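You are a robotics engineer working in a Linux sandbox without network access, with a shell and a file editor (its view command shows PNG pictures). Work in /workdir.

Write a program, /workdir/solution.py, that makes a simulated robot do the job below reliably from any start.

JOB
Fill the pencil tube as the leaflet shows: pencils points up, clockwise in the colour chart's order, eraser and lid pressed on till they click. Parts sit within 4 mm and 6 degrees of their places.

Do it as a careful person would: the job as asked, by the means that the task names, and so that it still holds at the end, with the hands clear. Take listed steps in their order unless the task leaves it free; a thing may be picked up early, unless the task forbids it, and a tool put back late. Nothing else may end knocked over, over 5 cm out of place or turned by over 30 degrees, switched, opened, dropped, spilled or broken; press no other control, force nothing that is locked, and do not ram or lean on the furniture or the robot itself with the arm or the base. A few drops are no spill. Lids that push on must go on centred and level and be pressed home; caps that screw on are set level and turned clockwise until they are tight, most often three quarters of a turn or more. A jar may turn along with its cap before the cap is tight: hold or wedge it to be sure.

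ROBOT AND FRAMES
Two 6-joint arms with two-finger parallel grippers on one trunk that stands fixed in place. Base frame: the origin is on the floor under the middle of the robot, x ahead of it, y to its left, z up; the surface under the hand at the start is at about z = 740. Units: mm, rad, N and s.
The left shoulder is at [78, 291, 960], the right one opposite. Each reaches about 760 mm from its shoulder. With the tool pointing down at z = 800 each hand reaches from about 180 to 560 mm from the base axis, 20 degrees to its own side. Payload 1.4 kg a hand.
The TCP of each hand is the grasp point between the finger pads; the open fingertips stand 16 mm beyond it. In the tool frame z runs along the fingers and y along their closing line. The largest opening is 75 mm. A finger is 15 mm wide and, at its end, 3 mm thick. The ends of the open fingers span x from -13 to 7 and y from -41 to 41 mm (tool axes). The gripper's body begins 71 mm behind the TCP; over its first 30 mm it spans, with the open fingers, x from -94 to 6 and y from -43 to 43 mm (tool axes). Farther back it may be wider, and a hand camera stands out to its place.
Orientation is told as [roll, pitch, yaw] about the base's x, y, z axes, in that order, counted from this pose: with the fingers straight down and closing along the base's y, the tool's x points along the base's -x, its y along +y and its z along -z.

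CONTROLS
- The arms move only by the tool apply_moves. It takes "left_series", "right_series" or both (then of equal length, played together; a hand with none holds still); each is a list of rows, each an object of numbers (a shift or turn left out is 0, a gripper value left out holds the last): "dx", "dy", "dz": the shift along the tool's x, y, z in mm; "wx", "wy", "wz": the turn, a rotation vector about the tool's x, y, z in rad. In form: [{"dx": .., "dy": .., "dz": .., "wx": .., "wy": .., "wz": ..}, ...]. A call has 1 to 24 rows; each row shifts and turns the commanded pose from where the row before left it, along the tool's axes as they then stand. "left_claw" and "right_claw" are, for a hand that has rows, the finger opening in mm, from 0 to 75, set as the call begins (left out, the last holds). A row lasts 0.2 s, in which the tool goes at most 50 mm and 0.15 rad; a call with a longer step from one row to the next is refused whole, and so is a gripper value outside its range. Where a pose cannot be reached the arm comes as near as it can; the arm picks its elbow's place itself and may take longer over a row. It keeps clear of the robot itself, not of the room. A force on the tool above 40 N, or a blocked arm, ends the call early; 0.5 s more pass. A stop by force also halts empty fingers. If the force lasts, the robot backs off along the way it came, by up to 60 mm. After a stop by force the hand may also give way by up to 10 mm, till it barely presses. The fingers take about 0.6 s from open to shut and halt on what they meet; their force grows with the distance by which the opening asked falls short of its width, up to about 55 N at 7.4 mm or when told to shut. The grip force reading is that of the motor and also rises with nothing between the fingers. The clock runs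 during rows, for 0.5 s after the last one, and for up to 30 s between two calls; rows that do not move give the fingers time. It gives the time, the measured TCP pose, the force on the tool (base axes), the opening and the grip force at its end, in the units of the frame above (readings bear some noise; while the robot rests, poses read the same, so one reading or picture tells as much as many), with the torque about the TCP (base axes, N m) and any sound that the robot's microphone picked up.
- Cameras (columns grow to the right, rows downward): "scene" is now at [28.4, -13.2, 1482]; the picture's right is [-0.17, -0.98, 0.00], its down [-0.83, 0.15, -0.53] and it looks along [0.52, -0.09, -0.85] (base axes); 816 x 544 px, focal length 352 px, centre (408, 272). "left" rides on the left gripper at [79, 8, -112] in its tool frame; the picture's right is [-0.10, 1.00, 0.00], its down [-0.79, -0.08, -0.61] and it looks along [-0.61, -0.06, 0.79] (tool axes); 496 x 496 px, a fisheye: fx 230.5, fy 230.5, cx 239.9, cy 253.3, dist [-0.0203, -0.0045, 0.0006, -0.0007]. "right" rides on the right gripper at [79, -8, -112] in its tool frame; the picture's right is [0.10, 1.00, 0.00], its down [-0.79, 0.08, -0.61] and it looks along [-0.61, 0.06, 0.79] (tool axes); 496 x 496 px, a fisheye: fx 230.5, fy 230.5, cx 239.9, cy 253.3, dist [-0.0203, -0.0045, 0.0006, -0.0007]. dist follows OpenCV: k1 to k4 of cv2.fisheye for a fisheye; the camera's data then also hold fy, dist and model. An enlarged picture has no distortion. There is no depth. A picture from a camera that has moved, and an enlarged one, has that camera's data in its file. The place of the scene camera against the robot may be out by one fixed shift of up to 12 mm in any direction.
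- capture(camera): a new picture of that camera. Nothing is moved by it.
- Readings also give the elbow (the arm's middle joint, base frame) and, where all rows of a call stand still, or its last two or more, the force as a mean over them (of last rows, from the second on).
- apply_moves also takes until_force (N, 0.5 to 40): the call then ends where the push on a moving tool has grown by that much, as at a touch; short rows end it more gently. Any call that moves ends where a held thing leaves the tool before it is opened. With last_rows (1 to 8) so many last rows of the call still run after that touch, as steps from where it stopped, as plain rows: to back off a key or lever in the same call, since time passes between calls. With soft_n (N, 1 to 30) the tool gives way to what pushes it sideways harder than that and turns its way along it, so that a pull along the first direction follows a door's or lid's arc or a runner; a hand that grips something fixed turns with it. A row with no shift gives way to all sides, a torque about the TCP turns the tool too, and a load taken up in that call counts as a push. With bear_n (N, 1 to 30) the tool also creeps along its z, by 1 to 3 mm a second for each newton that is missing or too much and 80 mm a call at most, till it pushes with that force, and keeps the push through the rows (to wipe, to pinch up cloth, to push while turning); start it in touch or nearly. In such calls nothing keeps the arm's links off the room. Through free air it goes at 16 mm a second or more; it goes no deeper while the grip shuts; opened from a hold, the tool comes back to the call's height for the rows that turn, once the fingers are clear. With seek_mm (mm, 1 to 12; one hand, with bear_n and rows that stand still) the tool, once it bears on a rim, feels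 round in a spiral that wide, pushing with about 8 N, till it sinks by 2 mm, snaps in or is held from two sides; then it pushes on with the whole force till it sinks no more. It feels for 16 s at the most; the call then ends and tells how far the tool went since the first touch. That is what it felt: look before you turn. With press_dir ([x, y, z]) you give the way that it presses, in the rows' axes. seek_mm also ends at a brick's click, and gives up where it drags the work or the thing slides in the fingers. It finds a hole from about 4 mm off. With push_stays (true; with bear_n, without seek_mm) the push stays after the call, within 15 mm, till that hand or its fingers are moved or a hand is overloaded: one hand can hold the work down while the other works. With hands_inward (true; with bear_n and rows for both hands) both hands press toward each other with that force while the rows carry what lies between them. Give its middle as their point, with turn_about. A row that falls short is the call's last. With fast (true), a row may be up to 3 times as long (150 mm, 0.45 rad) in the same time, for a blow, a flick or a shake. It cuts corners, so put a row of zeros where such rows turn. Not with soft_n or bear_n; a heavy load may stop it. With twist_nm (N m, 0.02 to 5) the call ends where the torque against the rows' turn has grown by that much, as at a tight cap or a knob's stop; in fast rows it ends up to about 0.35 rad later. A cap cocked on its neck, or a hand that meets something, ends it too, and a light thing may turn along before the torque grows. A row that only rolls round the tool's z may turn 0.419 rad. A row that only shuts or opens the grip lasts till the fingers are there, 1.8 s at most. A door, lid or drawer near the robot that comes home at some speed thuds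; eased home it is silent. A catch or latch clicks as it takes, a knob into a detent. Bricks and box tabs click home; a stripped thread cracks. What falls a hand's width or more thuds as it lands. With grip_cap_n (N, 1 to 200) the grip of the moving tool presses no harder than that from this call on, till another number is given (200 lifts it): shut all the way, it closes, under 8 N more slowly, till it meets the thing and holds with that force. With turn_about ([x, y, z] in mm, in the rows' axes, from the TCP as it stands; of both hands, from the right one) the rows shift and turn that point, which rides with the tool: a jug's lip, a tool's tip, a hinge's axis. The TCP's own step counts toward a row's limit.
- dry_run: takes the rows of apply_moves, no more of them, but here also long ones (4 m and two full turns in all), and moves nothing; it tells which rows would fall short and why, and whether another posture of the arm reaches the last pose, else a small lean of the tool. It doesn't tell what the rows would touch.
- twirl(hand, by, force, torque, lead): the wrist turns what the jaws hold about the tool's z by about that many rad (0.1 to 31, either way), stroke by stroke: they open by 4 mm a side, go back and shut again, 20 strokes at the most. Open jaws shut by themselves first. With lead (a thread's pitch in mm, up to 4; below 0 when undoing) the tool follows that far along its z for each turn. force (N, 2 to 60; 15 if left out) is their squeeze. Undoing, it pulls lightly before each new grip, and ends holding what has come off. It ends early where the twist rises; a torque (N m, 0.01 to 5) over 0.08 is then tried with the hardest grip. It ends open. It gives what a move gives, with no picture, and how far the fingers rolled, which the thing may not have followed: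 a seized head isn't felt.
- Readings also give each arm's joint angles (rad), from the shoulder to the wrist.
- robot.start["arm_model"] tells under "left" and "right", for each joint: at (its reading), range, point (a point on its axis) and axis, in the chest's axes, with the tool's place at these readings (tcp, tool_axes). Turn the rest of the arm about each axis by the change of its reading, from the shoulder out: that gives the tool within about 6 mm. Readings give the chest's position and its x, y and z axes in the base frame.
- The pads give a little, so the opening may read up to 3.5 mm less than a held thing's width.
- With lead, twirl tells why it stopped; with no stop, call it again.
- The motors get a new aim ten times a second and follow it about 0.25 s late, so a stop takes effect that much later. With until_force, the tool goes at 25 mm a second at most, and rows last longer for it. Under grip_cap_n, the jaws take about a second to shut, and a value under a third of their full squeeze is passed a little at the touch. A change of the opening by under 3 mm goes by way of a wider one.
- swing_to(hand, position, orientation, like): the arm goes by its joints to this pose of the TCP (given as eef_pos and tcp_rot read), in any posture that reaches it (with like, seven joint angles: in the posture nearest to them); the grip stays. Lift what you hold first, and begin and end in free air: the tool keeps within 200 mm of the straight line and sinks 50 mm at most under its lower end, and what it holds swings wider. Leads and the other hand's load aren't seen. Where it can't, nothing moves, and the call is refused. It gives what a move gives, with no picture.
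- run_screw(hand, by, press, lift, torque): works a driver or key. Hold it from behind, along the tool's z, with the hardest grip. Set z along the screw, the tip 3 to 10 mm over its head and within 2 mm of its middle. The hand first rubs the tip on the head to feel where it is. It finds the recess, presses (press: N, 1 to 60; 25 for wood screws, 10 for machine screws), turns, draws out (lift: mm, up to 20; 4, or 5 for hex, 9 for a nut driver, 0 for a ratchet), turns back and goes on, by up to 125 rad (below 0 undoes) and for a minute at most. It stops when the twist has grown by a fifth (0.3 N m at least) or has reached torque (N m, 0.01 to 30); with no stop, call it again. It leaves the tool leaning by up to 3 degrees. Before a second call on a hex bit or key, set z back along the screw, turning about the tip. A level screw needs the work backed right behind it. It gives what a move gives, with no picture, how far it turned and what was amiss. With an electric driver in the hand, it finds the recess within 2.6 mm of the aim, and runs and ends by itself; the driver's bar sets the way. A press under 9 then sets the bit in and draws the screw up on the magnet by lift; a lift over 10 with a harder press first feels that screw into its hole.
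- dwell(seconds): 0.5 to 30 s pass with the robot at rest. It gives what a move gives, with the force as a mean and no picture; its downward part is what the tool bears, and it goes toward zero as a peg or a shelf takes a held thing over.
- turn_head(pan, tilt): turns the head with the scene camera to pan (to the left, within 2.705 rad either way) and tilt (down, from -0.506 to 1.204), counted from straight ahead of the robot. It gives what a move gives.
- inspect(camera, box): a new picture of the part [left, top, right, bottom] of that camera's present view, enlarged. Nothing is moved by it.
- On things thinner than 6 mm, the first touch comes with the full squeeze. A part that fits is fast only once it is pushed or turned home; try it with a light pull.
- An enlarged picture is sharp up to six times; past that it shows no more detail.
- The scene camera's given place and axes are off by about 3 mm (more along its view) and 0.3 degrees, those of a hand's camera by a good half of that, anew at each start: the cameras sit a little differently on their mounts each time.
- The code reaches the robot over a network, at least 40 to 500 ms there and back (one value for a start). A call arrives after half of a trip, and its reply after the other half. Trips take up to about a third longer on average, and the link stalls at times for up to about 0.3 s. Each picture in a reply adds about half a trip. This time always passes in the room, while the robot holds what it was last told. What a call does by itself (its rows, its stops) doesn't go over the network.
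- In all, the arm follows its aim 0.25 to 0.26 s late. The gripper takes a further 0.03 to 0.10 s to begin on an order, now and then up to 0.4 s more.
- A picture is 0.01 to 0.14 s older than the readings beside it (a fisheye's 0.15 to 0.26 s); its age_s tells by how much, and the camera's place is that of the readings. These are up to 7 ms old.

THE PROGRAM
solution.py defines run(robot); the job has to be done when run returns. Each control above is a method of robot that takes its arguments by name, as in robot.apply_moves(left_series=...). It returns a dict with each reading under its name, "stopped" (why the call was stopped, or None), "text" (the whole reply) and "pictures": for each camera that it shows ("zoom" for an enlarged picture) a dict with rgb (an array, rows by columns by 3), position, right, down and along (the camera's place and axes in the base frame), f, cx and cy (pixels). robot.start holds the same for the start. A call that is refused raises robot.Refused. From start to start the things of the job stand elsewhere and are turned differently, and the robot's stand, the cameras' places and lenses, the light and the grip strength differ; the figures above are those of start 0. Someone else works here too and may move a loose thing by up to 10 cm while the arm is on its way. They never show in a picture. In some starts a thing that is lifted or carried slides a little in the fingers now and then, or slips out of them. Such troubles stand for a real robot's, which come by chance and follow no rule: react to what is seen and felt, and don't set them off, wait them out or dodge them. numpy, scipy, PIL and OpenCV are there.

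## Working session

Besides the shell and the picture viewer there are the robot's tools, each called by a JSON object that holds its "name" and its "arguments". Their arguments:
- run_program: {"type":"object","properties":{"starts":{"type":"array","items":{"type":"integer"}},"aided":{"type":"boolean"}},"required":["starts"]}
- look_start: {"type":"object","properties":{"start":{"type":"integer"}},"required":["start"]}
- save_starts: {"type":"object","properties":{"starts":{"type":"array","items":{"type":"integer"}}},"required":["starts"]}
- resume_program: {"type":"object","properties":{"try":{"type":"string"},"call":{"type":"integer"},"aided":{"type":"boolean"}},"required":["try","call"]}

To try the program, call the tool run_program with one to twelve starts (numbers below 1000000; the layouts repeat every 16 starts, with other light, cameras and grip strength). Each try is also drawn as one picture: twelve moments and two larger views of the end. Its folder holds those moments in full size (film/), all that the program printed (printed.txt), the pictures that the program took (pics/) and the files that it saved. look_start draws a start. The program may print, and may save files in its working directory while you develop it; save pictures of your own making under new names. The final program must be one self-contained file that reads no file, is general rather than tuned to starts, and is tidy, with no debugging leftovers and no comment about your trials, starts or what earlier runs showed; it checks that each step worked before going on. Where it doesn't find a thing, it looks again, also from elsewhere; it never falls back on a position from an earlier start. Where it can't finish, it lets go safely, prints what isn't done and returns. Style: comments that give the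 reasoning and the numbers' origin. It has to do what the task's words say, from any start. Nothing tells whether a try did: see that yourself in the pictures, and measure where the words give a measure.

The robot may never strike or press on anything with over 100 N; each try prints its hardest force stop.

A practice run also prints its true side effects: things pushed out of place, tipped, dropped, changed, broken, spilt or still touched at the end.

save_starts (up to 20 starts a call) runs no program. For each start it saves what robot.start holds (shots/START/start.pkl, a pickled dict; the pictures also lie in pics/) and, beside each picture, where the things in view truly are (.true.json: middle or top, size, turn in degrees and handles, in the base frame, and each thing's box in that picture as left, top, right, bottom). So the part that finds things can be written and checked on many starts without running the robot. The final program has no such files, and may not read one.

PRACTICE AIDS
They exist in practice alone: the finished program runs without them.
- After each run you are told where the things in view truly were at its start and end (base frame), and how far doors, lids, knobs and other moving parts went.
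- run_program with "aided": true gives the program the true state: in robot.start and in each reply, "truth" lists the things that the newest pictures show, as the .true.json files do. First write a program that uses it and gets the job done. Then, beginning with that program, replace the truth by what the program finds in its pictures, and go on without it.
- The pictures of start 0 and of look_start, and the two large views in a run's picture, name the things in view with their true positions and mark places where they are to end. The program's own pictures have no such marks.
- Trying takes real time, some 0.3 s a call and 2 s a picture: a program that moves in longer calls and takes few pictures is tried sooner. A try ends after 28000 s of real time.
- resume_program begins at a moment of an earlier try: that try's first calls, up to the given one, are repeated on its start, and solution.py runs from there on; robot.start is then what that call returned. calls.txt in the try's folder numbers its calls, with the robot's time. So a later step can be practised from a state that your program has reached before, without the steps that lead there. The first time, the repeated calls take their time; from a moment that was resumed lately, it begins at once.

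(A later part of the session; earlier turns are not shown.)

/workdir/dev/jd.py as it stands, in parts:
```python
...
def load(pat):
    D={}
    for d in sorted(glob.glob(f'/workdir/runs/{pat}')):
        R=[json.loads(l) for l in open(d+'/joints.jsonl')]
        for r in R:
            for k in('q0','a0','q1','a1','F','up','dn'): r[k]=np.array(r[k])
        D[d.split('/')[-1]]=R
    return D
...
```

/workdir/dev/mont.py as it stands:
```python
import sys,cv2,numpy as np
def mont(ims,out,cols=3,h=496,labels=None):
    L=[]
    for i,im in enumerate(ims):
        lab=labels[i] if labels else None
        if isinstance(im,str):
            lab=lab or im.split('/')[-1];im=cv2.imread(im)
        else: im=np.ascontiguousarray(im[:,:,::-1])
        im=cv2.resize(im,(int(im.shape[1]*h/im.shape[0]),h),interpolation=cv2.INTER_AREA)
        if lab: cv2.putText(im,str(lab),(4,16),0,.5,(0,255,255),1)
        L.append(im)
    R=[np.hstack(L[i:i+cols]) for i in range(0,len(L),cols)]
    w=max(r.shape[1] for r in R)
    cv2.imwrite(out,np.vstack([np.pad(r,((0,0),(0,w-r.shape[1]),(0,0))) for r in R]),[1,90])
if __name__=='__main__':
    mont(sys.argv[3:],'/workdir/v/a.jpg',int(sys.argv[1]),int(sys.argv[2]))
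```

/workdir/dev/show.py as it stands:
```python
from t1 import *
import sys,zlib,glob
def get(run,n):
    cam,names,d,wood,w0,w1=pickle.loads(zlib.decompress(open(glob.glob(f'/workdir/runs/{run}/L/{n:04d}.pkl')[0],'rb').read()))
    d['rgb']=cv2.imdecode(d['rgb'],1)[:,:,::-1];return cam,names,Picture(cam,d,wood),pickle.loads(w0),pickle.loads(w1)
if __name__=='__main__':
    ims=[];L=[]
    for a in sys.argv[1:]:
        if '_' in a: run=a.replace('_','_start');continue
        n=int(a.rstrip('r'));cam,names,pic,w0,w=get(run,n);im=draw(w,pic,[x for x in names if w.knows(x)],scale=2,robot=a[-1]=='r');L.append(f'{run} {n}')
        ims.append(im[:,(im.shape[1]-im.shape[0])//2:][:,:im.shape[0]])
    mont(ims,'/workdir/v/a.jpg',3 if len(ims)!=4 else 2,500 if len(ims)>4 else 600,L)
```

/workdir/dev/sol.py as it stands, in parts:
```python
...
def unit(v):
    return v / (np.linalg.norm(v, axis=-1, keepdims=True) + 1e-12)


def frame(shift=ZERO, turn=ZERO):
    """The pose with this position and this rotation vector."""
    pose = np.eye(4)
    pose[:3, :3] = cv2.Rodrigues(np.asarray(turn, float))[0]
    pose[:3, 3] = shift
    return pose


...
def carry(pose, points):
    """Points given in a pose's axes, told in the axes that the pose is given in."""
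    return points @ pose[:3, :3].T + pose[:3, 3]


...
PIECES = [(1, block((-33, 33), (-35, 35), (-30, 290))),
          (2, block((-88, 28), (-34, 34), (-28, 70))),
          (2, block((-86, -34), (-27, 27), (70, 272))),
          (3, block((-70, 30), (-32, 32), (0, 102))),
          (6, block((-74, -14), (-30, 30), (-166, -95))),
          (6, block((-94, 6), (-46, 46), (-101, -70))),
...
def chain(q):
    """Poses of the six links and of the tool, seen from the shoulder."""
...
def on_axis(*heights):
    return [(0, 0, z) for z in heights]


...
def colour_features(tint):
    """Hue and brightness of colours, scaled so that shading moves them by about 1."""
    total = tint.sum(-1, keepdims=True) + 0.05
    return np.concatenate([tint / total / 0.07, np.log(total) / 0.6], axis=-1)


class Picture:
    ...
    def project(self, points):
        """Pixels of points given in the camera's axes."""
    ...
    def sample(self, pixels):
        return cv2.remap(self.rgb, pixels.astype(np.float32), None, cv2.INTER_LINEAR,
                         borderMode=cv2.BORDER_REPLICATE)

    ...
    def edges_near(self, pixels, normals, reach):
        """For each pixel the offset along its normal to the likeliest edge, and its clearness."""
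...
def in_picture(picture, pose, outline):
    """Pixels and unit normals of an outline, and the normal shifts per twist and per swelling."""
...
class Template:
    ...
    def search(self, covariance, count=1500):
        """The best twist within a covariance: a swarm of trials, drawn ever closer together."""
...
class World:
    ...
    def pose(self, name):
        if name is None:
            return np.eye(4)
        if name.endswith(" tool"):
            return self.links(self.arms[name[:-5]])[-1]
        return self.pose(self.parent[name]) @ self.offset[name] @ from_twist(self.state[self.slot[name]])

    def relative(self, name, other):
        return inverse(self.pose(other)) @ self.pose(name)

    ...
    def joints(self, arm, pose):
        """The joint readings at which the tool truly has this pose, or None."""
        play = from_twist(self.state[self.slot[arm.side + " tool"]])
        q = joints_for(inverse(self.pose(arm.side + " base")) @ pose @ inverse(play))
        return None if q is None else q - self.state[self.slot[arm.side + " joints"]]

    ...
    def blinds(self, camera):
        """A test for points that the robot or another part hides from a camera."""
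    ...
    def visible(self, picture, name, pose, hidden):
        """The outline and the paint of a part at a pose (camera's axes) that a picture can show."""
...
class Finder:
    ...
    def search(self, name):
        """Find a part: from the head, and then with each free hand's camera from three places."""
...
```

```bash
cd /workdir/runs; seg(){ awk -v a=$2 -v b=$3 '$1+0>=a && $1+0<=b' $1/log.txt | cut -c1-150; }; seg 019_start12 1318 1362; echo; seg 019_start7 1082 1096 | grep -v ' s[lr] '; cd ../dev;  python show.py 019_12 1344 1346 1348 019_7 1093 1095 019_9 145
```

```text
1318  sr 2.5 -0.7 -0.0 -20.9 > 0.0 -0.1 -1.3 r -3 -4 3 
1319  sr 2.5 -0.7 -0.2 -22.1 > 0.0 0.4 -1.7 r -4 -0 4 
1320 LOOK right f784 lid:q0.96/42 d0.2 tube:q0.92/89 d1.1 holder:q0.71/24 d0.2 | [ -0.3  -0.5 103.1] lean [-1  0] sd [0.4 0.3 0.4]
1321  sr 1.5 -0.4 0.5 -8.1 > -0.1 0.4 -0.3 r -3 1 7 
1321 == insert 0.78900169764255
1322 LOOK right f781 lid:q0.98/42 d0.2 tube:q0.91/80 d0.3 holder:q0.74/24 d0.2 | [-0.2 -0.5 95.5] lean [-2  0] sd [0.4 0.2 0.5]
1323 LOOK scene f2288 lid:q0.89/46 d1.1 tube:q0.86/89 d0.2 holder:q0.73/76 d0.1 | [ 0.4 -0.5 94.7] lean [0 0] sd [0.3 0.3 0.4]
1324  sr 0.6 -0.6 -0.2 -4.2 > 0.3 -0.2 1.2 r 0 -1 6 
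1324 == sink 0.78900169764255
1325  sr 0.6 0.3 -0.2 -4.0 > 0.3 -0.6 -0.2 r 2 -6 3 F -2 -0 1 push 0 z 85.5 
1326  sr 0.6 0.3 -0.6 -6.4 > 0.5 0.7 -0.5 r 4 -4 1 F 1 0 0 push 0 z 79.6 
1327  sr 0.6 0.5 0.7 -9.0 > 0.3 -1.0 -3.2 r 1 0 2 F 3 -0 2 push 0 z 73.8 
1328  sr 0.6 0.3 -1.0 -6.3 > 0.1 0.2 -1.7 r 0 0 19 F 3 1 3 push 0 z 69.2 
1329 LOOK right f745 lid:q0.91/42 d0.6 tube:q0.45/70 d0.4 holder:q0.68/22 d0.6 | [-1.1 -0.1 69.8] lean [ 4 -2] sd [0.9 0.6 0.8]
1330  sr 0.6 0.3 1.0 -2.3 > 0.5 -0.2 -1.9 r 2 -2 5 F -3 -1 2 push 0 z 69.4 
1331  sr 0.6 0.5 -0.2 -1.9 > 0.2 0.5 -1.4 r 4 -1 2 F -4 -0 3 push 2 z 68.9 
1332 LOOK right f745 lid:q0.90/42 d0.4 tube:q0.42/71 d0.3 holder:q0.73/22 d0.8 | [-0.7 -0.3 69.7] lean [3 0] sd [1.  0.8 0.8]
1333  sr 0.6 -0.1 0.7 -2.0 > 0.4 -0.0 -1.3 r 5 -1 -9 F -4 -2 5 push 5 z 69.0 
1334  sr 0.6 0.4 -0.0 -1.5 > -0.3 0.6 -1.1 r 5 -1 -9 F -5 -1 6 push 5 z 68.6 
1335 LOOK right f745 lid:q0.90/42 d1.1 tube:q0.44/72 d0.6 holder:q0.74/22 d1.2 | [-0.5 -0.4 69.8] lean [ 6 -1] sd [1.2 1.  0.8]
1336  sr 0.6 -0.2 0.5 -2.0 > -1.5 -0.7 -1.1 r 5 -4 -16 F -5 -1 10 push 8 z 68.9 
1337  sr 0.6 -1.5 -0.7 -1.4 > -1.8 -0.0 -2.1 r 3 4 -16 F 4 1 10 push 8 z 69.6 
1338 LOOK right f727 lid:q0.88/42 d2.0 tube:q0.43/72 d0.9 holder:q0.81/20 d1.1 | [-0.2 -0.4 70.1] lean [11  0] sd [1.3 1.1 0.9]
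1339 HEARD snap apply_moves
1339  sr 0.6 -0.4 0.1 -2.0 > -0.1 0.1 0.8 r 3 4 11 F 4 -1 14 push 13 z 67.3 
1339 == release
1341 CLAW right (75,) w75.0 grip 0.1 F[-0.2 -0.9  0.4] 
1342  sr 8.0 -7.0 -6.7 22.8 > 0.4 -0.4 -4.6 r 16 18 13 
1343  sr 8.0 -6.5 -7.0 18.2 > 0.2 -1.4 0.6 r -0 5 1 
1344 LOOK right f361 lid:q0.98/132 d1.6 tube:q0.40/67 d1.9 | [-0.1  0.1 69.8] lean [ 0 -4] sd [0.9 0.9 1.2]
1345 TRAVEL right t=2148.9 to [ 245.7 -535.9 1048.7] room 0.74 w75.0 
1346 LOOK scene f2296 lid:q0.94/136 d3.1 tube:q0.53/67 d0.8 | [-0.2  2.1 70.2] lean [ 1 -7] sd [0.3 0.4 0.6]
1346 PRINT lid: the lid does not sit home
1346 == recover
1347 LOOK scene f2288 holder:q0.84/94 d0.2 
1347 == fit lid
1348 LOOK scene f2288 lid:q0.94/136 d0.6 | [-0.3  2.6 70.5] lean [ 1 -7] sd [0.4 0.5 0.6]
1348 == take lid 75
1349 TRAVEL right t=2158.2 to [ 471.1 -147.9  998.3] room 0.80 w75.0 
1350 LOOK right f531 lid:q0.97/120 d2.8 | [-0.3  2.5 70.4] lean [ 1 -7] sd [0.4 0.5 0.6]
1351  sr 2.5 6.5 0.4 -21.8 > -2.8 -1.1 -3.2 r -5 10 -10 
1352  sr 2.5 3.6 -0.7 -25.1 > -0.1 -0.3 -1.0 r 1 2 8 
1353 LOOK right f525 lid:q0.96/132 d1.6 | [-0.3  2.5 70.3] lean [ 1 -7] sd [0.4 0.5 0.6]
1354  sr 1.8 7.9 1.7 -25.4 > -0.6 -0.1 -2.8 r 3 5 14 
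1355  sr 1.8 -0.6 -0.1 -2.8 > -0.9 -0.7 -2.5 r 0 6 15 
1356  sr 1.8 -0.9 -0.7 -2.5 > 2.9 1.0 2.0 r 8 -18 19 
1357  sr 1.8 2.9 1.0 2.0 > 0.7 0.0 0.8 r 3 -9 18 
1358 LOOK right f490 lid:q0.94/129 d0.7 | [-0.3  2.5 70.3] lean [ 1 -7] sd [0.4 0.5 0.6]
1359 CLAW right (0, 25) w57.9 grip 23.8 F[-0.5 -0.1  1.3] 
1359 == insert 0.32198769661481164
1360 LOOK right f669 lid:q0.78/42 d0.7 tube:q0.41/60 d1.6 holder:q0.83/33 d1.9 | [-1.7  1.9 70.3] lean [  9 -14] sd [0.6 0.5 0.9]
1361 LOOK scene f2288 lid:q0.83/60 d1.6 tube:q0.43/68 d0.3 holder:q0.75/77 d0.2 | [-0.6  1.4 69.3] lean [ 2 -8] sd [0.4 0.5 0.7]
1361 == sink 0.32198769661481164
1362  sr 0.6 1.4 0.1 -1.7 > 1.1 -0.1 -1.5 r 0 -7 -1 F -2 0 2 push 0 z 69.0 

1083 LOOK right f649 lid:q0.90/42 d0.0 tube:q0.45/70 d0.7 holder:q0.91/16 d0.5 | [-0.  -0.4 69.2] lean [-1  3] sd [1.5 1.3 0.9]
1086 LOOK right f657 lid:q0.88/32 d0.1 tube:q0.45/70 d1.3 holder:q0.50/16 d0.3 | [-0.2  0.5 67.1] lean [ 0 -1] sd [1.5 1.4 0.9]
1088 HEARD snap apply_moves
1088 == release
1090 CLAW right (75,) w74.7 grip 0.0 F[0.1 0.2 0.8] 
1093 LOOK right f322 lid:q0.87/125 d2.7 tube:q0.43/69 d1.3 | [-0.4 -0.1 68.8] lean [ 1 -4] sd [0.9 0.9 1.1]
1094 TRAVEL right t=1327.1 to [ 248.9 -538.5 1055.9] room 0.74 w74.7 
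1095 LOOK scene f2196 lid:q0.89/133 d4.2 tube:q0.44/69 d1.3 | [ 0.5  0.9 70.2] lean [ -6 -11] sd [0.8 0.8 0.7]
1095 PRINT The pencil tube is filled and closed.
```

View /workdir/v/a.jpg

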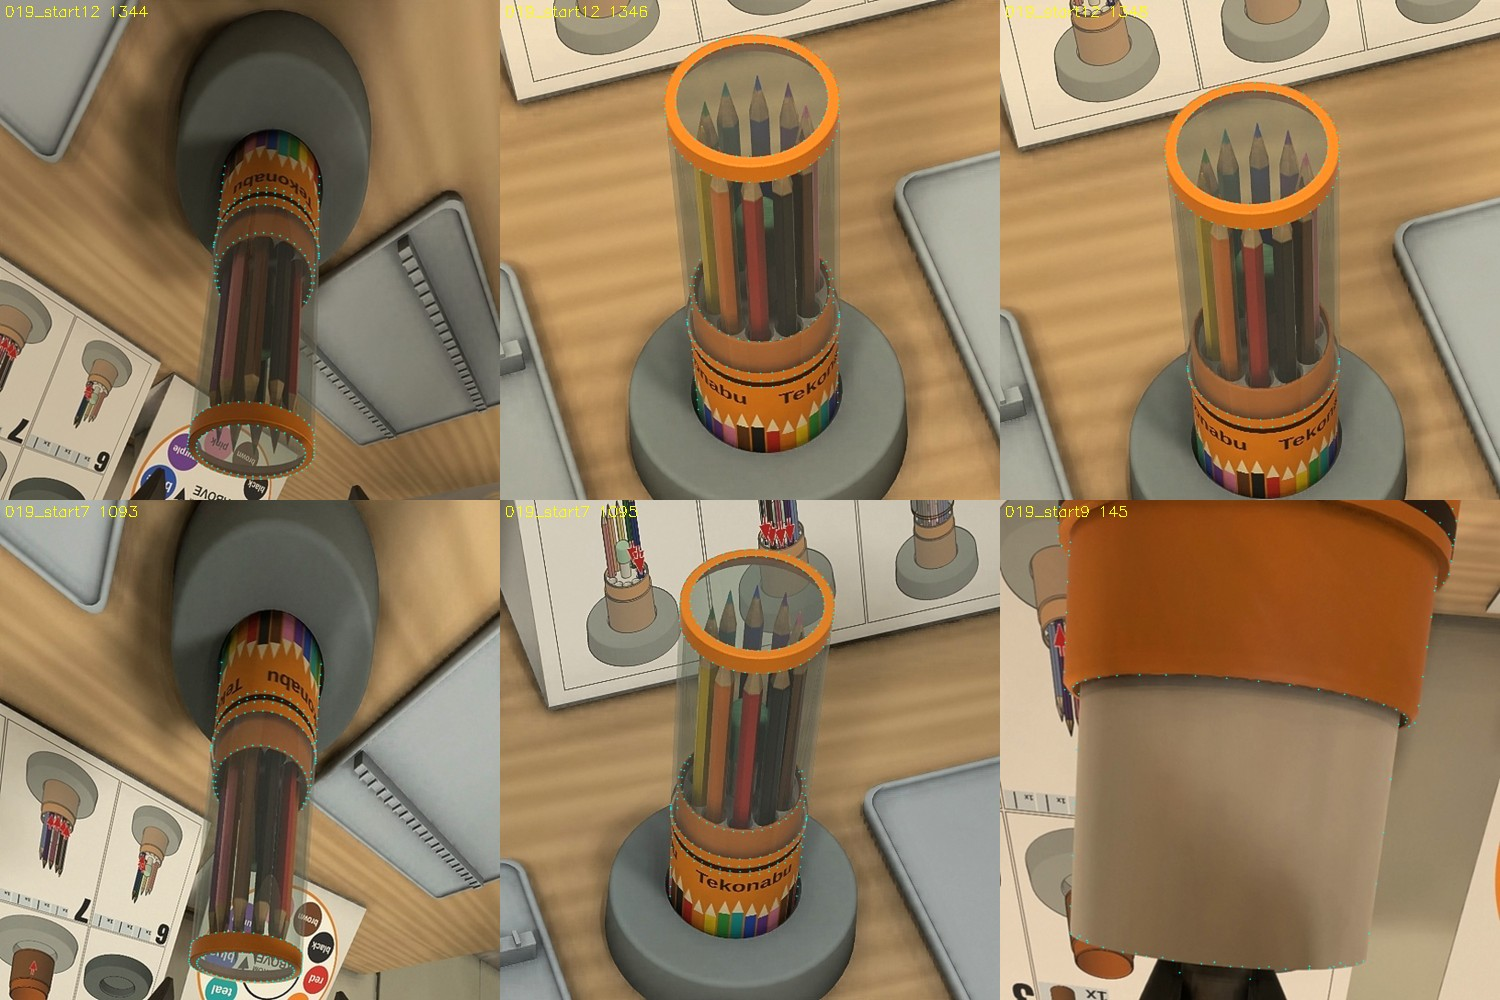

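```bash
cd /workdir/dev; grep CONFIRM ../runs/019_start13/log.txt | head -18 | cut -c1-90; cat t1.py | head -40; python - <<'E'
import json,glob,numpy as np
for k in range(16):
    T={}
    for j in range(k,48,16):
      for f in glob.glob(f'/workdir/shots/{j}/pics/*true.json'):
        for t in json.load(open(f))['things']: T.setdefault(t['name'],t)
    print(k,[round(t['yaw']) for n,t in T.items() if 'drawing' in n])
print([n for n in T]); print(T['red drawing pencil'])
E
```

```text
12 CONFIRM holder True q0.81 [ 627.5 -152.9  740. ]
13 CONFIRM tube True q0.84 [ 517.2 -206.8  741.2]
14 CONFIRM insert True q0.46 [ 345.8 -515.3  736.8]
15 CONFIRM eraser True q0.87 [ 505.7 -146.7  741.8]
16 CONFIRM lid True q0.98 [ 528.  -370.3  751.3]
17 CONFIRM red True q0.77 [430.  101.3 761.3]
18 CONFIRM orange True q0.76 [430.2   4.3 761.3]
19 CONFIRM yellow True q0.76 [607.1 173.9 761.3]
20 CONFIRM green True q0.82 [433.4  52.9 761.3]
21 CONFIRM teal True q0.69 [433.  -43.4 761.3]
22 CONFIRM blue True q0.7 [434.1 125.7 761.3]
23 CONFIRM purple True q0.73 [433.3  29.  761.4]
24 CONFIRM pink True q0.73 [435.9 150.  761.3]
25 CONFIRM brown True q0.64 [435.2 -19.5 761.3]
26 CONFIRM black True q0.91 [436.6  77.4 761.3]
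512 CONFIRM yellow True q0.57 [ 827.8 -181.2  737.2]
from sol import *
import pickle,json,time
from mont import mont
np.set_printoptions(precision=3,suppress=True,linewidth=200)
def draw(w,pic,names=(),robot=False,scale=1):
    im=cv2.resize(np.clip(pic.rgb*(170/pic.wood[0]),0,255).astype(np.uint8),None,fx=scale,fy=scale,interpolation=cv2.INTER_CUBIC);back=inverse(w.pose(pic.camera))
    P=lambda p:tuple(((p+.5)*scale*16-8).astype(int).clip(-1e6,1e6).astype(int))
    if robot:
        for arm in w.arms.values():
            for T,h in w.pieces(arm):
                c=carry(back@T,h.skin)
                if c[:,2].min()>20: cv2.polylines(im,[cv2.convexHull((pic.project(c)*scale).astype(np.int32))],True,(255,0,255),1)
    hid=w.blinds(pic.camera)
    for n in names:
        T=w.relative(n,pic.camera);o,pa=w.visible(pic,n,T,hid)
        for p in pic.project(carry(T,o.points)): cv2.circle(im,P(p),17,(0,255,255),-1,cv2.LINE_AA,4)
    return im
if __name__=='__main__':
    ims=[]
    for s in(0,5):
        st=pickle.load(open(f'../shots/{s}/start.pkl','rb'))
        arms={k:Arm(k,st) for k in('left','right')};pics={k:Picture(k,v) for k,v in st['pictures'].items()}
        w=World(arms,pics);print({k:p.wood for k,p in pics.items()},w.offset['right'])
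        ims+=[draw(w,pics[k],robot=True,scale=2) for k in('scene','right')]
    mont(ims,'../v/a.jpg',2,750)
0 [-89, -89, -89, -89, -89, -89, -89, -89, -89, -89]
1 [-90, -90, -90, -90, -90, -90, -90, -90, -90, -90]
2 [-90, -90, -90, -90, -90, -90, -90, -90, -90, -90]
3 [-90, -90, -90, -90, -90, -90, -90, -90, -90, -90]
4 [-94, -94, -94, -94, -94, -94, -94, -94, -94, -94]
5 [-90, -90, -90, -90, -90, -90, -90, -90, -90, -90]
6 [-90, -90, -90, -90, -90, -90, -90, -90, -90, -90]
7 [-90, -90, -90, -90, -90, -90, -90, -90, -90, -90]
8 [-85, -85, -85, -85, -85, -85, -85, -85, -85, -85]
9 [-45, -45, -45, -45, -45, -45, -45, -45, -45, -45]
10 [-90, -90, -90, -90, -90, -90, -90, -90, -90, -90]
11 [-82, -82, -82, -82, -82, -82, -82, -82, -82, -82]
12 [-90, -90, -90, -90, -90, -90, -90, -90, -90, -90]
13 [-90, -90, -90, -90, -90, -90, -90, -90, -90, -90]
14 [-90, -90, -90, -90, -90, -90, -90, -90, -90, -90]
15 [-95, -95, -95, -95, -95, -95, -95, -95, -95, -95]
['round stone holder', 'short card tube', 'ten-hole insert', 'red drawing pencil', 'orange drawing pencil', 'yellow drawing pencil', 'green drawing pencil', 'teal drawing pencil', 'blue drawing pencil', 'purple drawing pencil', 'pink drawing pencil', 'brown drawing pencil', 'black drawing pencil', 'round cap eraser', 'tall clear lid', 'tube tray']
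{'name': 'red drawing pencil', 'centre': [544.0, 100.0, 761.0], 'size': [8.0, 7.0, 175.0], 'yaw': -95.0, 'tilt': 90, 'foot_top_z': [758.0, 765.0], 'box': [325, 239, 330, 298]}
```

```bash
cd /workdir/dev; python show.py 019_13 19 25 019_9 20 019_1 19; ls ../runs/018_start0/L | head -3; for r in 018_start0 018_start3 018_start10 019_start9 019_start1 019_start12 019_start7; do grep CONFIRM ../runs/$r/log.txt | grep -E "red|orange|yellow|green|teal|blue|purple|pink|brown|black" | head -10 | awk '{printf "%s %s %s; ", $3, $5, ($6=="["?$7:$6)}'; echo; done
```

```text
0009.pkl
0010.pkl
0011.pkl
red q0.69 [431.; orange q0.72 [432.7; yellow q0.83 [430.4; green q0.65 [432.4; teal q0.69 [433.7; blue q0.76 [431.1; purple q0.74 [432.9; pink q0.81 [430.6; brown q0.74 [433.5; black q0.71 [431.8; 
red q0.67 [424.4; orange q0.68 [424.6; yellow q0.79 [424.8; green q0.73 [424.2; teal q0.7 [424.6; blue q0.68 [424.8; purple q0.75 [424.2; pink q0.76 [424.4; brown q0.68 [424.6; black q0.69 [425.1; 
red q0.77 [442.1; orange q0.63 [442.7; yellow q0.82 [442.; green q0.77 [442.7; teal q0.66 [443.2; blue q0.74 [443.2; purple q0.67 [443.; pink q0.79 [442.7; brown q0.7 [443.9; black q0.7 [443.9; 
red q0.69 [371.3; orange q0.77 [439.9; yellow q0.81 [320.7; green q0.71 [405.8; teal q0.8 [473.8; blue q0.74 [355.2; purple q0.76 [423.; pink q0.75 [337.6; brown q0.75 [456.9; black q0.76 [388.7; 
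red q0.73 [440.; orange q0.68 [440.2; yellow q0.79 [440.9; green q0.71 [440.3; teal q0.75 [439.7; blue q0.73 [440.9; purple q0.69 [440.4; pink q0.78 [440.7; brown q0.73 [440.2; black q0.7 [441.3; 
red q0.74 [427.7; orange q0.74 [428.5; yellow q0.75 [427.8; green q0.84 [427.8; teal q0.75 [428.1; blue q0.89 [429.2; purple q0.74 [428.6; pink q0.91 [429.4; brown q0.65 [429.5; black q0.87 [430.1; 
red q0.82 [433.2; orange q0.87 [433.; yellow q0.78 [434.6; green q0.78 [434.2; teal q0.68 433.; blue q0.8 [434.8; purple q0.71 [433.5; pink q0.85 [434.7; brown q0.77 433.4; black q0.8 [434.6; 
```

View /workdir/v/a.jpg

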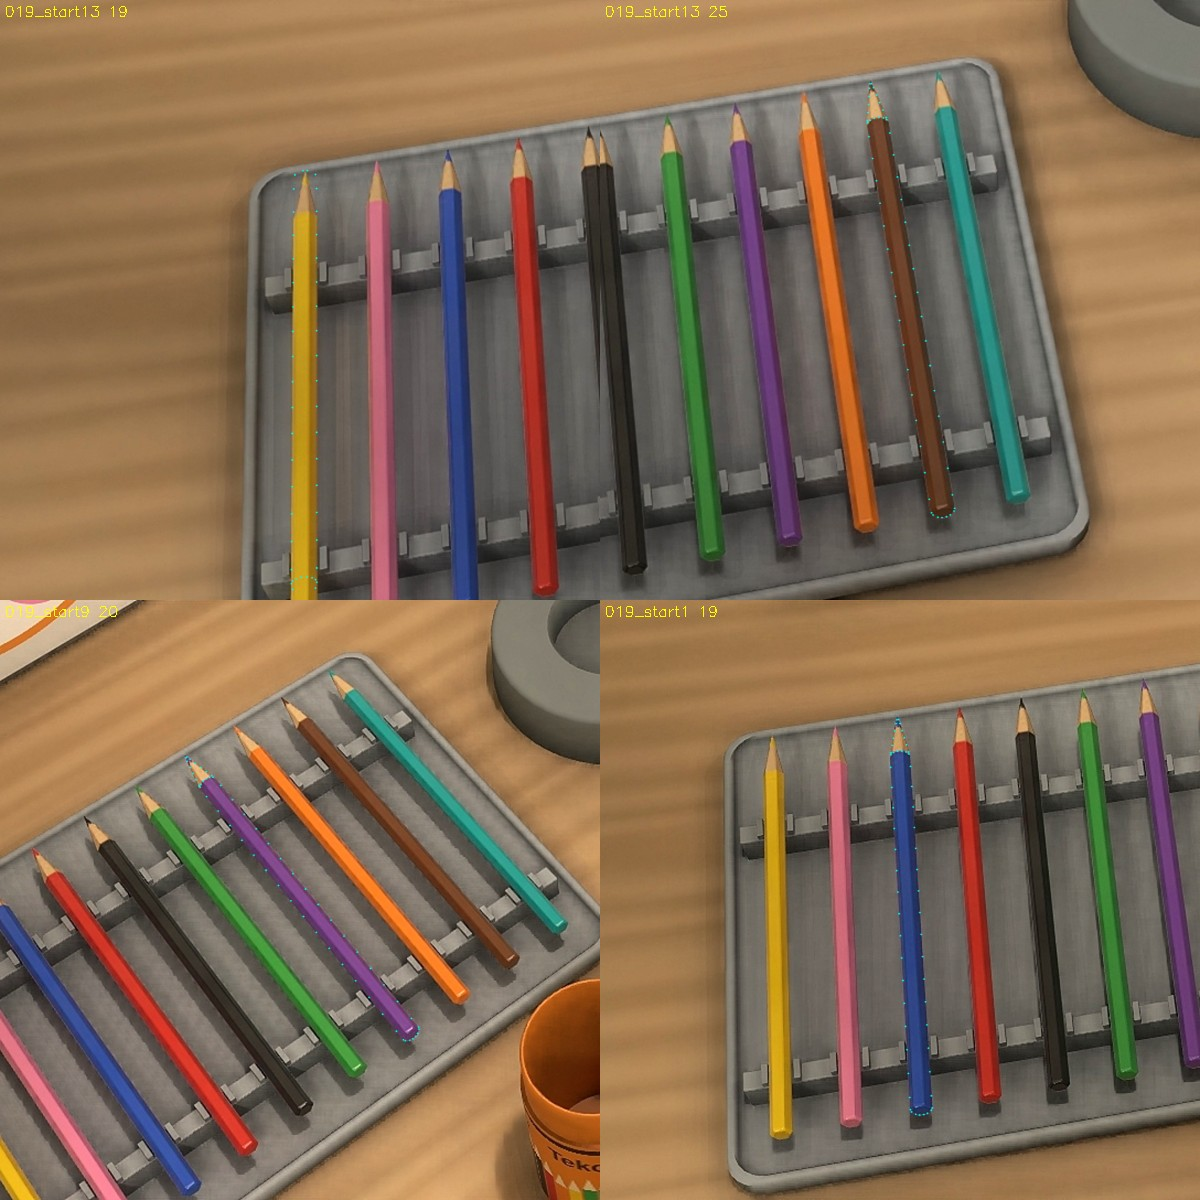

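```bash
cd /workdir/dev; export OMP_NUM_THREADS=1; cat > tip.py <<'E'
from show import *
import re
def tipc(pic,pose):
    axis=carry(pose,np.array(on_axis(*np.arange(159,173.5))));side=4.5*unit(np.cross(pose[:3,2],axis))
    c,a,b=(colour_features(pic.sample(pic.project(p)[None])[0]/pic.wood) for p in (axis,axis+side,axis-side))
    return np.minimum(np.linalg.norm(c-a,axis=1),np.linalg.norm(c-b,axis=1))
for run in '018_start0 018_start3 018_start10 019_start9 019_start1 019_start12 019_start7 019_start13'.split():
    out=[]
    for l in open(f'../runs/{run}/log.txt'):
        m=re.match(r'(\d+) CONFIRM (\w+) True',l)
        if m and m[2] in PENCILS and int(m[1])<40:
            cam,names,pic,w0,w=get(run,int(m[1]));T=w.relative(m[2],cam);R=T@frame(Z*157,X*np.pi)
            out.append(f'{m[2][:3]} {tipc(pic,T).mean():.1f}/{tipc(pic,R).mean():.1f}')
    print(run,*out)
E
python tip.py
```

```text
018_start0 red 2.5/0.4 ora 2.3/0.4 yel 2.4/0.5 gre 1.9/0.3 tea 1.6/0.2 blu 1.7/0.5 pur 1.6/0.3 pin 1.8/0.5 bro 2.0/0.2 bla 2.3/0.5
018_start3 red 2.3/0.4 ora 2.2/0.3 yel 2.3/0.2 gre 1.8/0.2 tea 1.5/0.1 blu 1.7/0.4 pur 1.6/0.2 pin 1.8/0.3 bro 2.0/0.2 bla 1.8/0.3
018_start10 red 2.1/0.4 ora 2.1/0.3 yel 2.3/0.3 gre 1.8/0.2 tea 1.5/0.1 blu 1.6/0.3 pur 1.5/0.2 pin 1.7/0.3 bro 1.9/0.1 bla 2.0/0.3
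019_start9 red 2.2/0.1 ora 2.1/0.2 yel 2.4/0.2 gre 1.8/0.1 tea 1.5/0.2 blu 1.7/0.1 pur 1.5/0.1 pin 1.9/0.1 bro 1.8/0.1 bla 1.8/0.1
019_start1 red 2.5/0.5 ora 2.3/0.4 yel 2.4/0.4 gre 1.9/0.2 tea 1.6/0.1 blu 1.7/0.5 pur 1.6/0.3 pin 1.8/0.4 bro 2.3/0.1 bla 2.1/0.3
019_start12 red 2.5/0.4 ora 2.4/0.4 yel 2.5/0.3 gre 2.0/0.3 tea 1.6/0.1 blu 1.7/0.4 pur 1.6/0.3 pin 1.8/0.3 bro 2.1/0.2 bla 2.0/0.4
019_start7 red 2.4/0.2 ora 2.3/0.2 yel 2.4/0.4 gre 1.9/0.1 tea 1.7/0.1 blu 1.8/0.2 pur 1.6/0.1 pin 1.8/0.2 bro 2.0/0.1 bla 1.9/0.1
019_start13 red 2.4/0.3 ora 2.3/0.3 yel 3.3/0.2 gre 2.0/0.2 tea 1.7/0.1 blu 1.8/0.2 pur 1.6/0.2 pin 1.9/1.7 bro 2.0/0.1 bla 2.0/0.3
```

```bash
cd /workdir/runs; seg(){ awk -v a=$2 -v b=$3 '$1+0>=a && $1+0<=b' $1/log.txt | cut -c1-142; }; seg 019_start12 608 668
```

```text
608 LOOK right f406 yellow:q0.97/44 d0.3 | [-16.6 134.8 244.9] lean [ -59 -784] sd [2.  1.8 2.2]
609 CLAW right (0, 20) w6.4 grip 42.2 F[-0.9 -1.6  1.7] 
610 CLAW left (30,) w29.5 grip 0.1 F[ 1.7 -0.4 -2.2] 
611  sl 8.0 -14.1 17.5 10.4 > -1.7 2.6 -5.5 r 6 16 -21 
612  sl 8.0 -7.9 10.0 2.4 > -0.4 0.4 -2.7 r 6 8 -7 
613  sl 8.0 -8.3 10.4 -0.3 > 0.1 0.8 -0.5 r 3 3 3 
614 TRAVEL left t=973.1 to [ 244.2  533.1 1039.1] room 0.74 w29.5 
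614 == approach 0.8262381881580202
615 TRAVEL right t=977.2 to [ 500.9 -129.7 1105.6] room 0.47 w6.5 
616 LOOK right f264 yellow:q0.89/38 d1.4 | [  3.3  19.9 198.8] lean [ 24 -15] sd [2.4 2.8 1.8]
617 LOOK scene f2288 yellow:q0.95/20 d3.2 insert:q0.84/50 d0.1 tube:q0.87/124 d0.2 | [  4.1  17.1 199.6] lean [39  0] sd [1.6 0.6 1.5]
618  sr 1.5 1.5 0.9 -7.6 > 0.5 -0.1 -1.0 r -3 -5 10 
619  sr 2.5 0.0 0.1 -19.8 > 1.0 -0.2 3.6 r -4 -9 12 
620  sr 2.5 0.3 0.0 -18.9 > -0.5 0.1 0.9 r -6 -4 11 
621  sr 2.5 0.1 0.0 -18.6 > 0.9 -0.2 -0.5 r 0 -3 -12 
622  sr 2.5 0.6 -0.0 -18.9 > 0.3 -0.1 2.0 r 2 -7 -11 
623  sr 2.5 0.9 -0.1 -16.9 > -1.2 -1.1 -1.9 r -1 2 -12 
624 LOOK right f485 yellow:hid insert:q0.79/59 d1.2 tube:q0.84/112 d0.8 | [ 8.3 17.5 95.5] lean [-1  0] sd [0.5 0.8 0.9]
625 LOOK right f280 yellow:q0.89/33 d15.6 | [20.8 26.6 96.3] lean [-65 -48] sd [0.7 1.3 1. ]
626  sr 1.5 -13.0 -11.7 -9.5 > -3.2 -1.8 -3.2 r -14 9 -52 
627  sr 1.5 -3.2 -1.8 -3.2 > -2.4 0.1 -2.3 r -7 8 -63 
628  sr 1.5 -2.4 0.1 -2.3 > 3.4 0.6 1.2 r -4 -11 -60 
629  sr 1.5 3.4 0.6 1.2 > 2.8 0.4 0.8 r -5 -9 -64 
630  sr 1.5 2.8 0.4 0.8 > 2.3 -0.2 0.7 r -6 -6 -65 
631  sr 1.5 2.3 -0.2 0.7 > 1.7 0.6 0.1 r -5 -4 -64 
631 == insert 0.8262381881580202
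632 LOOK right f611 yellow:hid insert:q0.78/59 d1.3 tube:q0.92/113 d1.1 | [ 3.9 18.4 86.3] lean [ 1 -3] sd [1.  1.8 1.1]
633 LOOK scene f2296 yellow:q0.38/13 d4.8 insert:q0.73/41 d0.4 tube:q0.91/119 d0.2 | [ 3.9 18.6 86.1] lean [ 0 -1] sd [1.  1.8 1.1]
634 LOOK right f310 yellow:q0.87/22 d6.0 | [ 8.6 22.5 87.6] lean [-13 -14] sd [0.9 1.6 1.8]
635  sr 0.6 -1.8 -5.3 -5.3 > 0.9 -3.7 -0.8 r -10 -2 -60 
636  sr 0.6 0.9 -3.7 -0.8 > 0.1 -1.6 -0.8 r -5 -2 -46 
637  sr 0.6 0.1 -1.6 -0.8 > -0.1 -0.7 -0.8 r -5 -2 -43 
638  sr 0.6 -0.1 -0.7 -0.8 > -0.8 0.3 -0.7 r -1 -1 -45 
639  sr 0.6 -0.8 0.3 -0.7 > -0.8 0.5 -0.7 r -2 -2 -45 
640  sr 0.6 -0.8 0.5 -0.7 > 0.0 -0.5 -0.9 r -7 -6 -38 
640 == sink 0.8262381881580202
641  sr 0.6 -0.0 -0.5 -4.0 > 1.6 -1.7 -1.1 r -4 -4 -72 F -5 0 -1 push 0 z 80.3 
642  sr 0.6 1.6 -1.7 -6.4 > 1.5 -2.7 -6.1 r -3 3 -104 F -6 -0 1 push 0 z 80.0 
643  sr 0.6 1.5 -2.8 -2.0 > 0.4 -1.5 -1.5 r -1 -0 -84 F -5 -1 2 push 2 z 79.4 
644 LOOK right f613 yellow:hid insert:q0.74/58 d2.9 tube:q0.90/114 d0.5 | [ 7.5 21.5 80.4] lean [ 0 -2] sd [1.5 2.6 2. ]
645 LOOK right f321 yellow:q0.85/21 d5.1 | [11.  24.3 83.1] lean [-11 -12] sd [1.4 2.3 2.1]
647  sr 2.0 -3.4 -9.4 0.7 > -2.2 0.0 -2.6 r -1 4 -39 
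648  sr 2.0 -2.2 0.0 -2.6 > -1.2 -0.6 -1.2 r -2 -0 -35 
649 LOOK right f617 yellow:hid insert:q0.54/58 d2.3 tube:q0.65/115 d0.8 | [ 7.7 19.7 86.5] lean [-2  0] sd [1.5 2.6 2.1]
650 LOOK scene f2288 yellow:q0.52/18 d5.7 insert:q0.34/42 d0.6 tube:q0.36/122 d0.1 | [ 4.  16.8 89.8] lean [-75 -56] sd [0.5 0.5 0.9]
651  sr 0.6 1.4 1.3 -7.5 > 4.9 -4.9 -4.2 r -40 -4 -343 
652  sr 0.6 4.9 -4.9 -4.2 > -2.9 -1.2 -4.6 r -3 4 4 
653  sr 0.6 -2.9 -1.2 -4.6 > -3.3 -0.8 -4.2 r -2 5 6 
654  sr 0.6 -3.3 -0.8 -4.2 > -3.3 -0.3 -3.8 r -4 4 4 
655  sr 0.6 -3.3 -0.3 -3.8 > -2.5 -2.6 -3.3 r -8 6 -23 
656  sr 0.6 -2.5 -2.6 -3.3 > -1.3 -2.7 -2.4 r -9 11 -37 
656 == sink 0.8262381881580202
657  sr 0.6 -1.3 -2.7 -4.0 > -1.6 -2.3 -3.4 r -9 8 -23 F 0 0 4 push 0 z 84.1 
658  sr 0.6 -1.6 -2.3 -2.0 > -2.3 -1.3 -1.8 r -9 5 3 F -1 0 6 push 2 z 83.9 
659 LOOK right f619 yellow:hid insert:q0.77/58 d2.1 tube:q0.86/121 d1.4 | [ 7.3 19.1 84.6] lean [-13  -6] sd [1.3 2.1 1.3]
660 LOOK right f310 yellow:q0.86/25 d3.2 | [ 7.3 20.6 81.6] lean [-17 -19] sd [0.7 0.9 1.2]
662  sr 2.0 -1.3 -3.6 2.3 > -1.1 -0.2 1.2 r -4 -3 -18 
663 LOOK right f659 yellow:hid insert:q0.53/56 d2.1 tube:q0.76/119 d1.2 | [ 6.4 19.4 82.4] lean [1 2] sd [1.  1.5 1.3]
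664 LOOK scene f2296 yellow:q0.32/21 d3.1 insert:q0.54/36 d0.6 tube:q0.35/113 d0.5 | [ 6.6 19.7 82.1] lean [3 4] sd [1.  1.5 1.3]
665 LOOK right f313 yellow:q0.72/28 d7.6 | [12.7 23.9 80.1] lean [-38 -23] sd [0.7 1.  1.7]
666  sr 0.6 -5.3 -7.6 2.1 > -1.7 0.6 1.0 r 1 1 -33 
667  sr 0.6 -1.7 0.6 1.0 > 0.0 2.1 -0.2 r 5 -3 -31 
668  sr 0.6 0.0 2.1 -0.2 > -0.3 1.2 -0.1 r 4 0 -42 
```

```bash
cd /workdir/dev; python show.py 019_12 616r 617r 624r 625r 633r 650r
```

```text
(no output)
```

View /workdir/v/a.jpg

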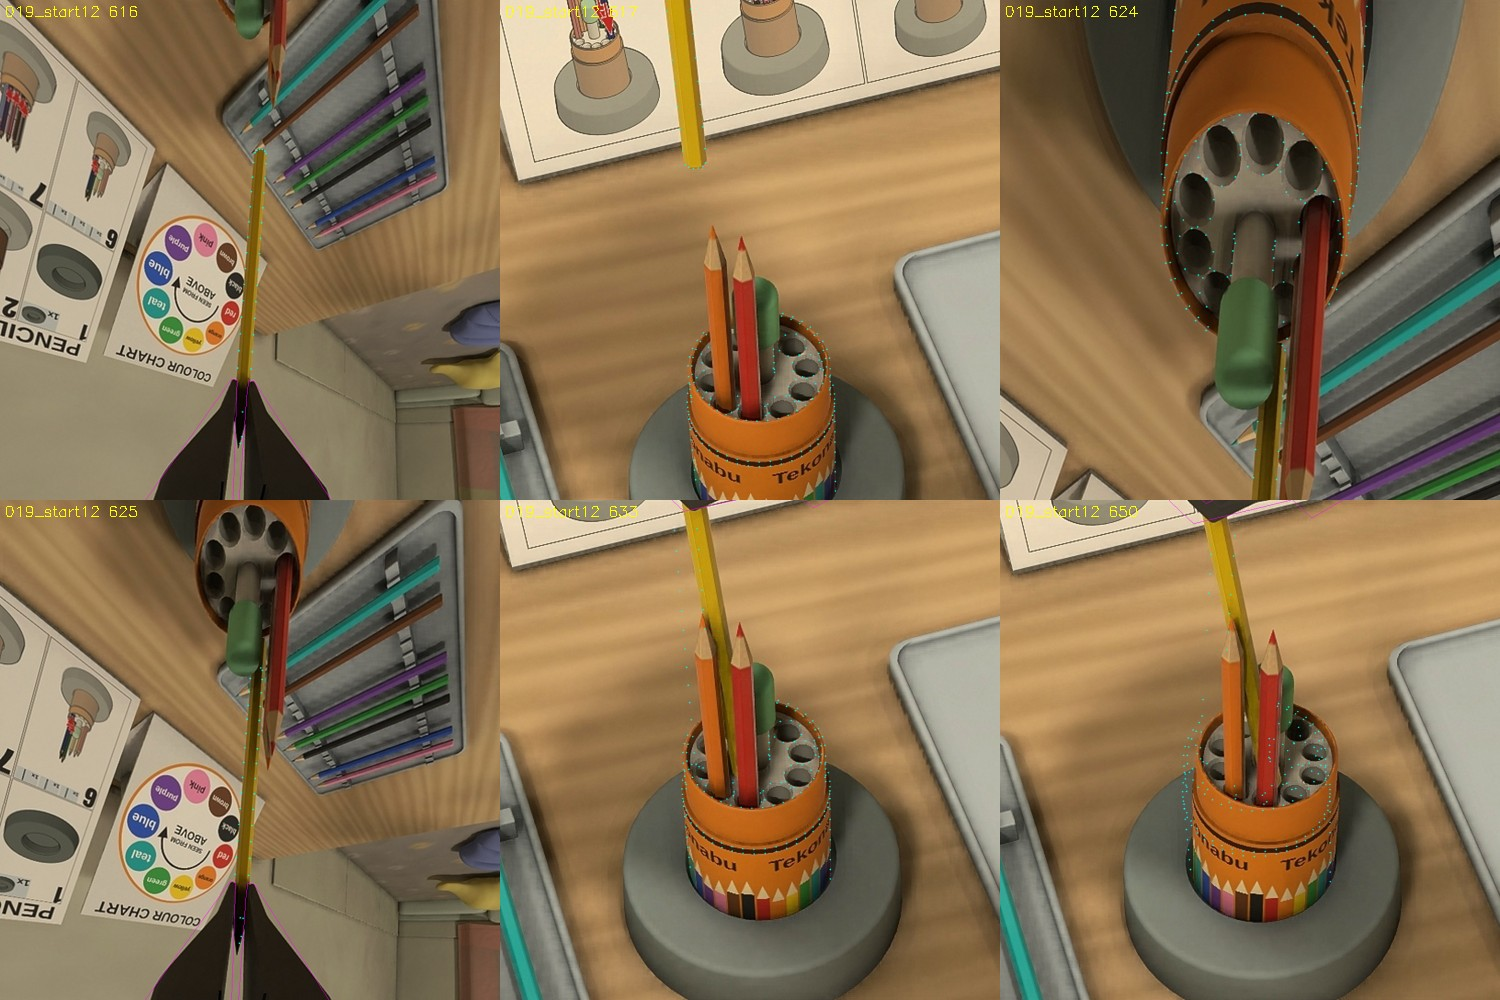

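```bash
cd /workdir/dev; export OMP_NUM_THREADS=1; python - <<'E'
from sol import *
import json
np.set_printoptions(precision=2,suppress=True)
for l in open('../runs/019_start9/joints.jsonl'):
    d=json.loads(l)
    if not d['ok']:
        q=np.array(d['q1']);L=[frame([60,-300,960])@T for T in chain(q)];print(d['n'],q,L[-1][:3,3],L[-1][:3,2])
        for k,h in PIECES:
            p=carry(L[k],h.skin);i=np.argmin(np.hypot(p[:,0],p[:,1]));print(k,p[i],np.hypot(*p[i,:2]).round())
E
python - <<'E'
import pickle
s=pickle.load(open('/workdir/shots/0/start.pkl','rb'));print([k for k in s]); print({k:v for k,v in s['arm_model'].items() if k not in('left','right')})
E
```

```text
179 [1.04 0.3  2.14 0.42 0.52 1.08] [278.3 -24.4 828.6] [ 0.55 -0.05 -0.83]
1 [  99.87 -162.87 1226.76] 191.0
2 [ 137.74 -100.31 1214.81] 170.0
2 [ 155.71  -83.52 1102.73] 177.0
3 [ 170.95  -47.66 1054.51] 177.0
6 [198.76 -18.33 974.85] 200.0
6 [217.88 -19.21 909.59] 219.0
6 [142.6  -10.59 899.15] 143.0
6 [118.59  -7.67 886.79] 119.0
196 [1.03 0.3  2.13 0.43 0.54 1.11] [284.5 -29.5 830.7] [ 0.56 -0.07 -0.83]
1 [ 101.63 -163.97 1227.  ] 193.0
2 [ 140.44 -101.96 1215.68] 174.0
2 [ 159.03  -84.84 1103.76] 180.0
3 [ 174.91  -49.05 1056.18] 182.0
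6 [203.26 -19.85 975.81] 204.0
6 [223.23 -21.61 910.83] 224.0
6 [146.71 -21.56 899.08] 148.0
6 [121.64 -26.48 886.19] 124.0
['stopped', 'text', 'time', 'left_eef_pos', 'left_tcp_rot', 'left_force', 'left_ft_torque', 'left_width', 'left_gripper_force', 'left_joint angles', 'left_elbow', 'right_eef_pos', 'right_tcp_rot', 'right_force', 'right_ft_torque', 'right_width', 'right_gripper_force', 'right_joint angles', 'right_elbow', 'chest position', 'chest axes', 'head pan, tilt', 'pictures', 'arm_model']
{}
```

View /workdir/runs/019_start9/film.png

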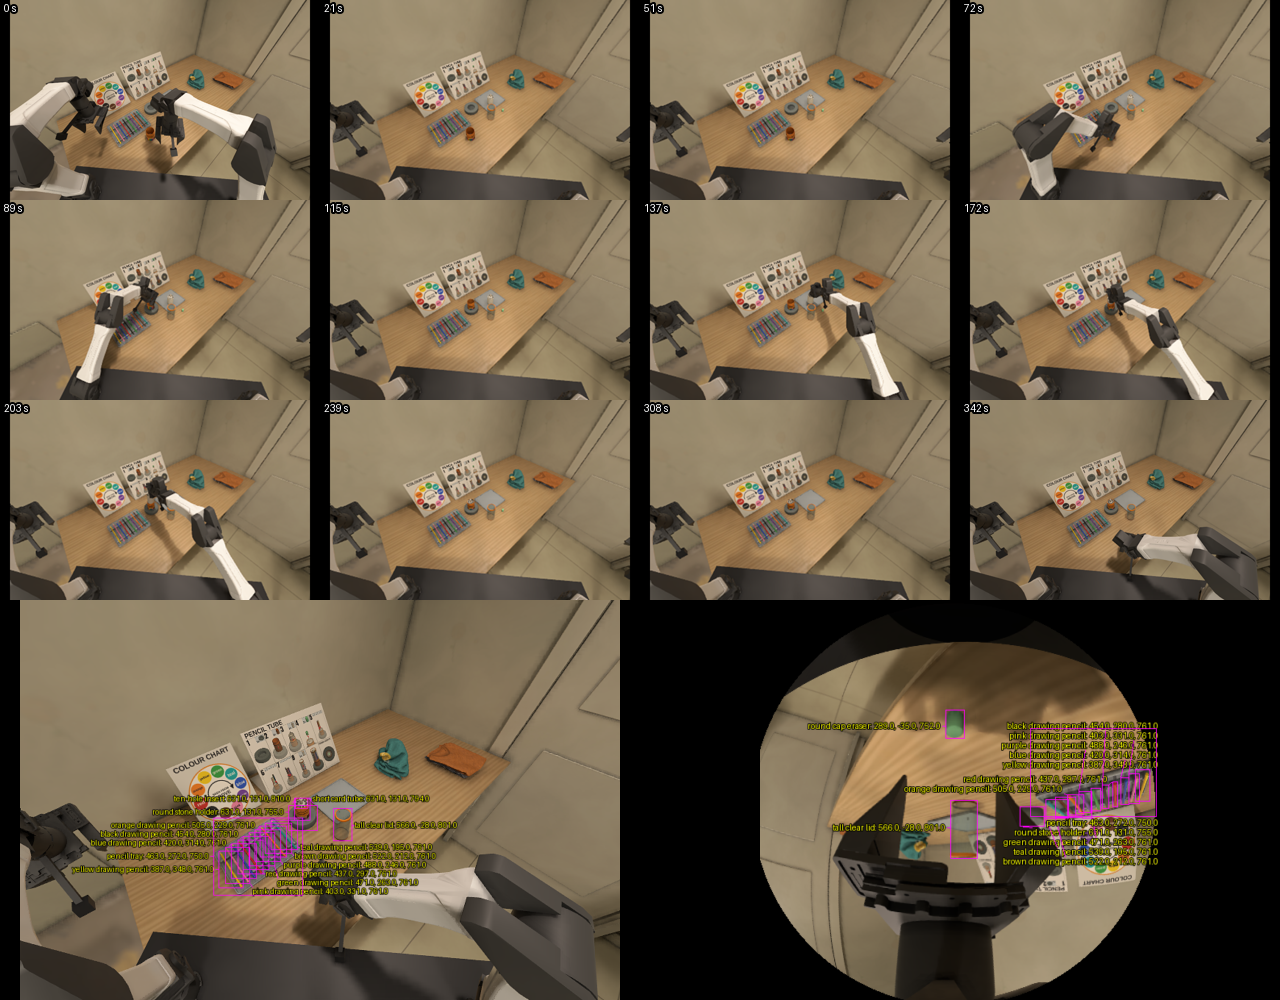

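```bash
cd /workdir/dev; export OMP_NUM_THREADS=1; cp -r parts /workdir/dev/parts_019; grep -h PRINT ../runs/018_start7/log.txt | head -3
cat > rp.py <<'E'
"""replay saved looks"""
from show import *
import re,sol
def looks(runs,pat,step=1):
    for run in runs:
        L=[l for l in open(f'../runs/{run}/log.txt') if ' LOOK ' in l and re.search(pat,l)][::step]
        for l in L:
            n=int(l.split()[0]);yield (run,n,l,*get(run,n))
R19=[f'019_start{k}' for k in(1,7,9,12,13)]
E
cat > t3.py <<'E'
from rp import *
# residuals of the insert's hole marks, by radial/tangential place on the mark
rows=[]
for run,n,l,cam,names,pic,w0,w in looks(R19,r'LOOK (left|right) f[6-9]\d\d (eraser|red|orange):.* insert:q0.[89]',3):
    T=w.relative('insert',cam);o,_=w.visible(pic,'insert',T,w.blinds(cam))
    px,nm,S,_=in_picture(pic,T,o);off,cl=pic.edges_near(px,nm,3.5);m=o.spins.any(1)
    rad=unit(o.spins*[1,1,0]);out=unit(o.points-o.spins)
    A=np.column_stack([(S[:,:3]*rad).sum(1)*m,(S[:,:3]*out).sum(1)*m,S[:,2]*m,S])
    ok=cl>.6;x=np.zeros(9)
    for _ in range(5):
        W=ok/(1+(off-A@x)**2)**2;x=np.linalg.solve(A.T*W@A+np.diag([.01,.01,1,1,1,1,1e4,1e4,1e3]),A.T*W@off)
    rows.append(x[:3])
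rows=np.array(rows);print(len(rows),np.median(rows,0),rows.std(0))
E
python t3.py
```

```text
28 [ 0.025 -0.008 -0.014] [0.028 0.02  0.148]
```

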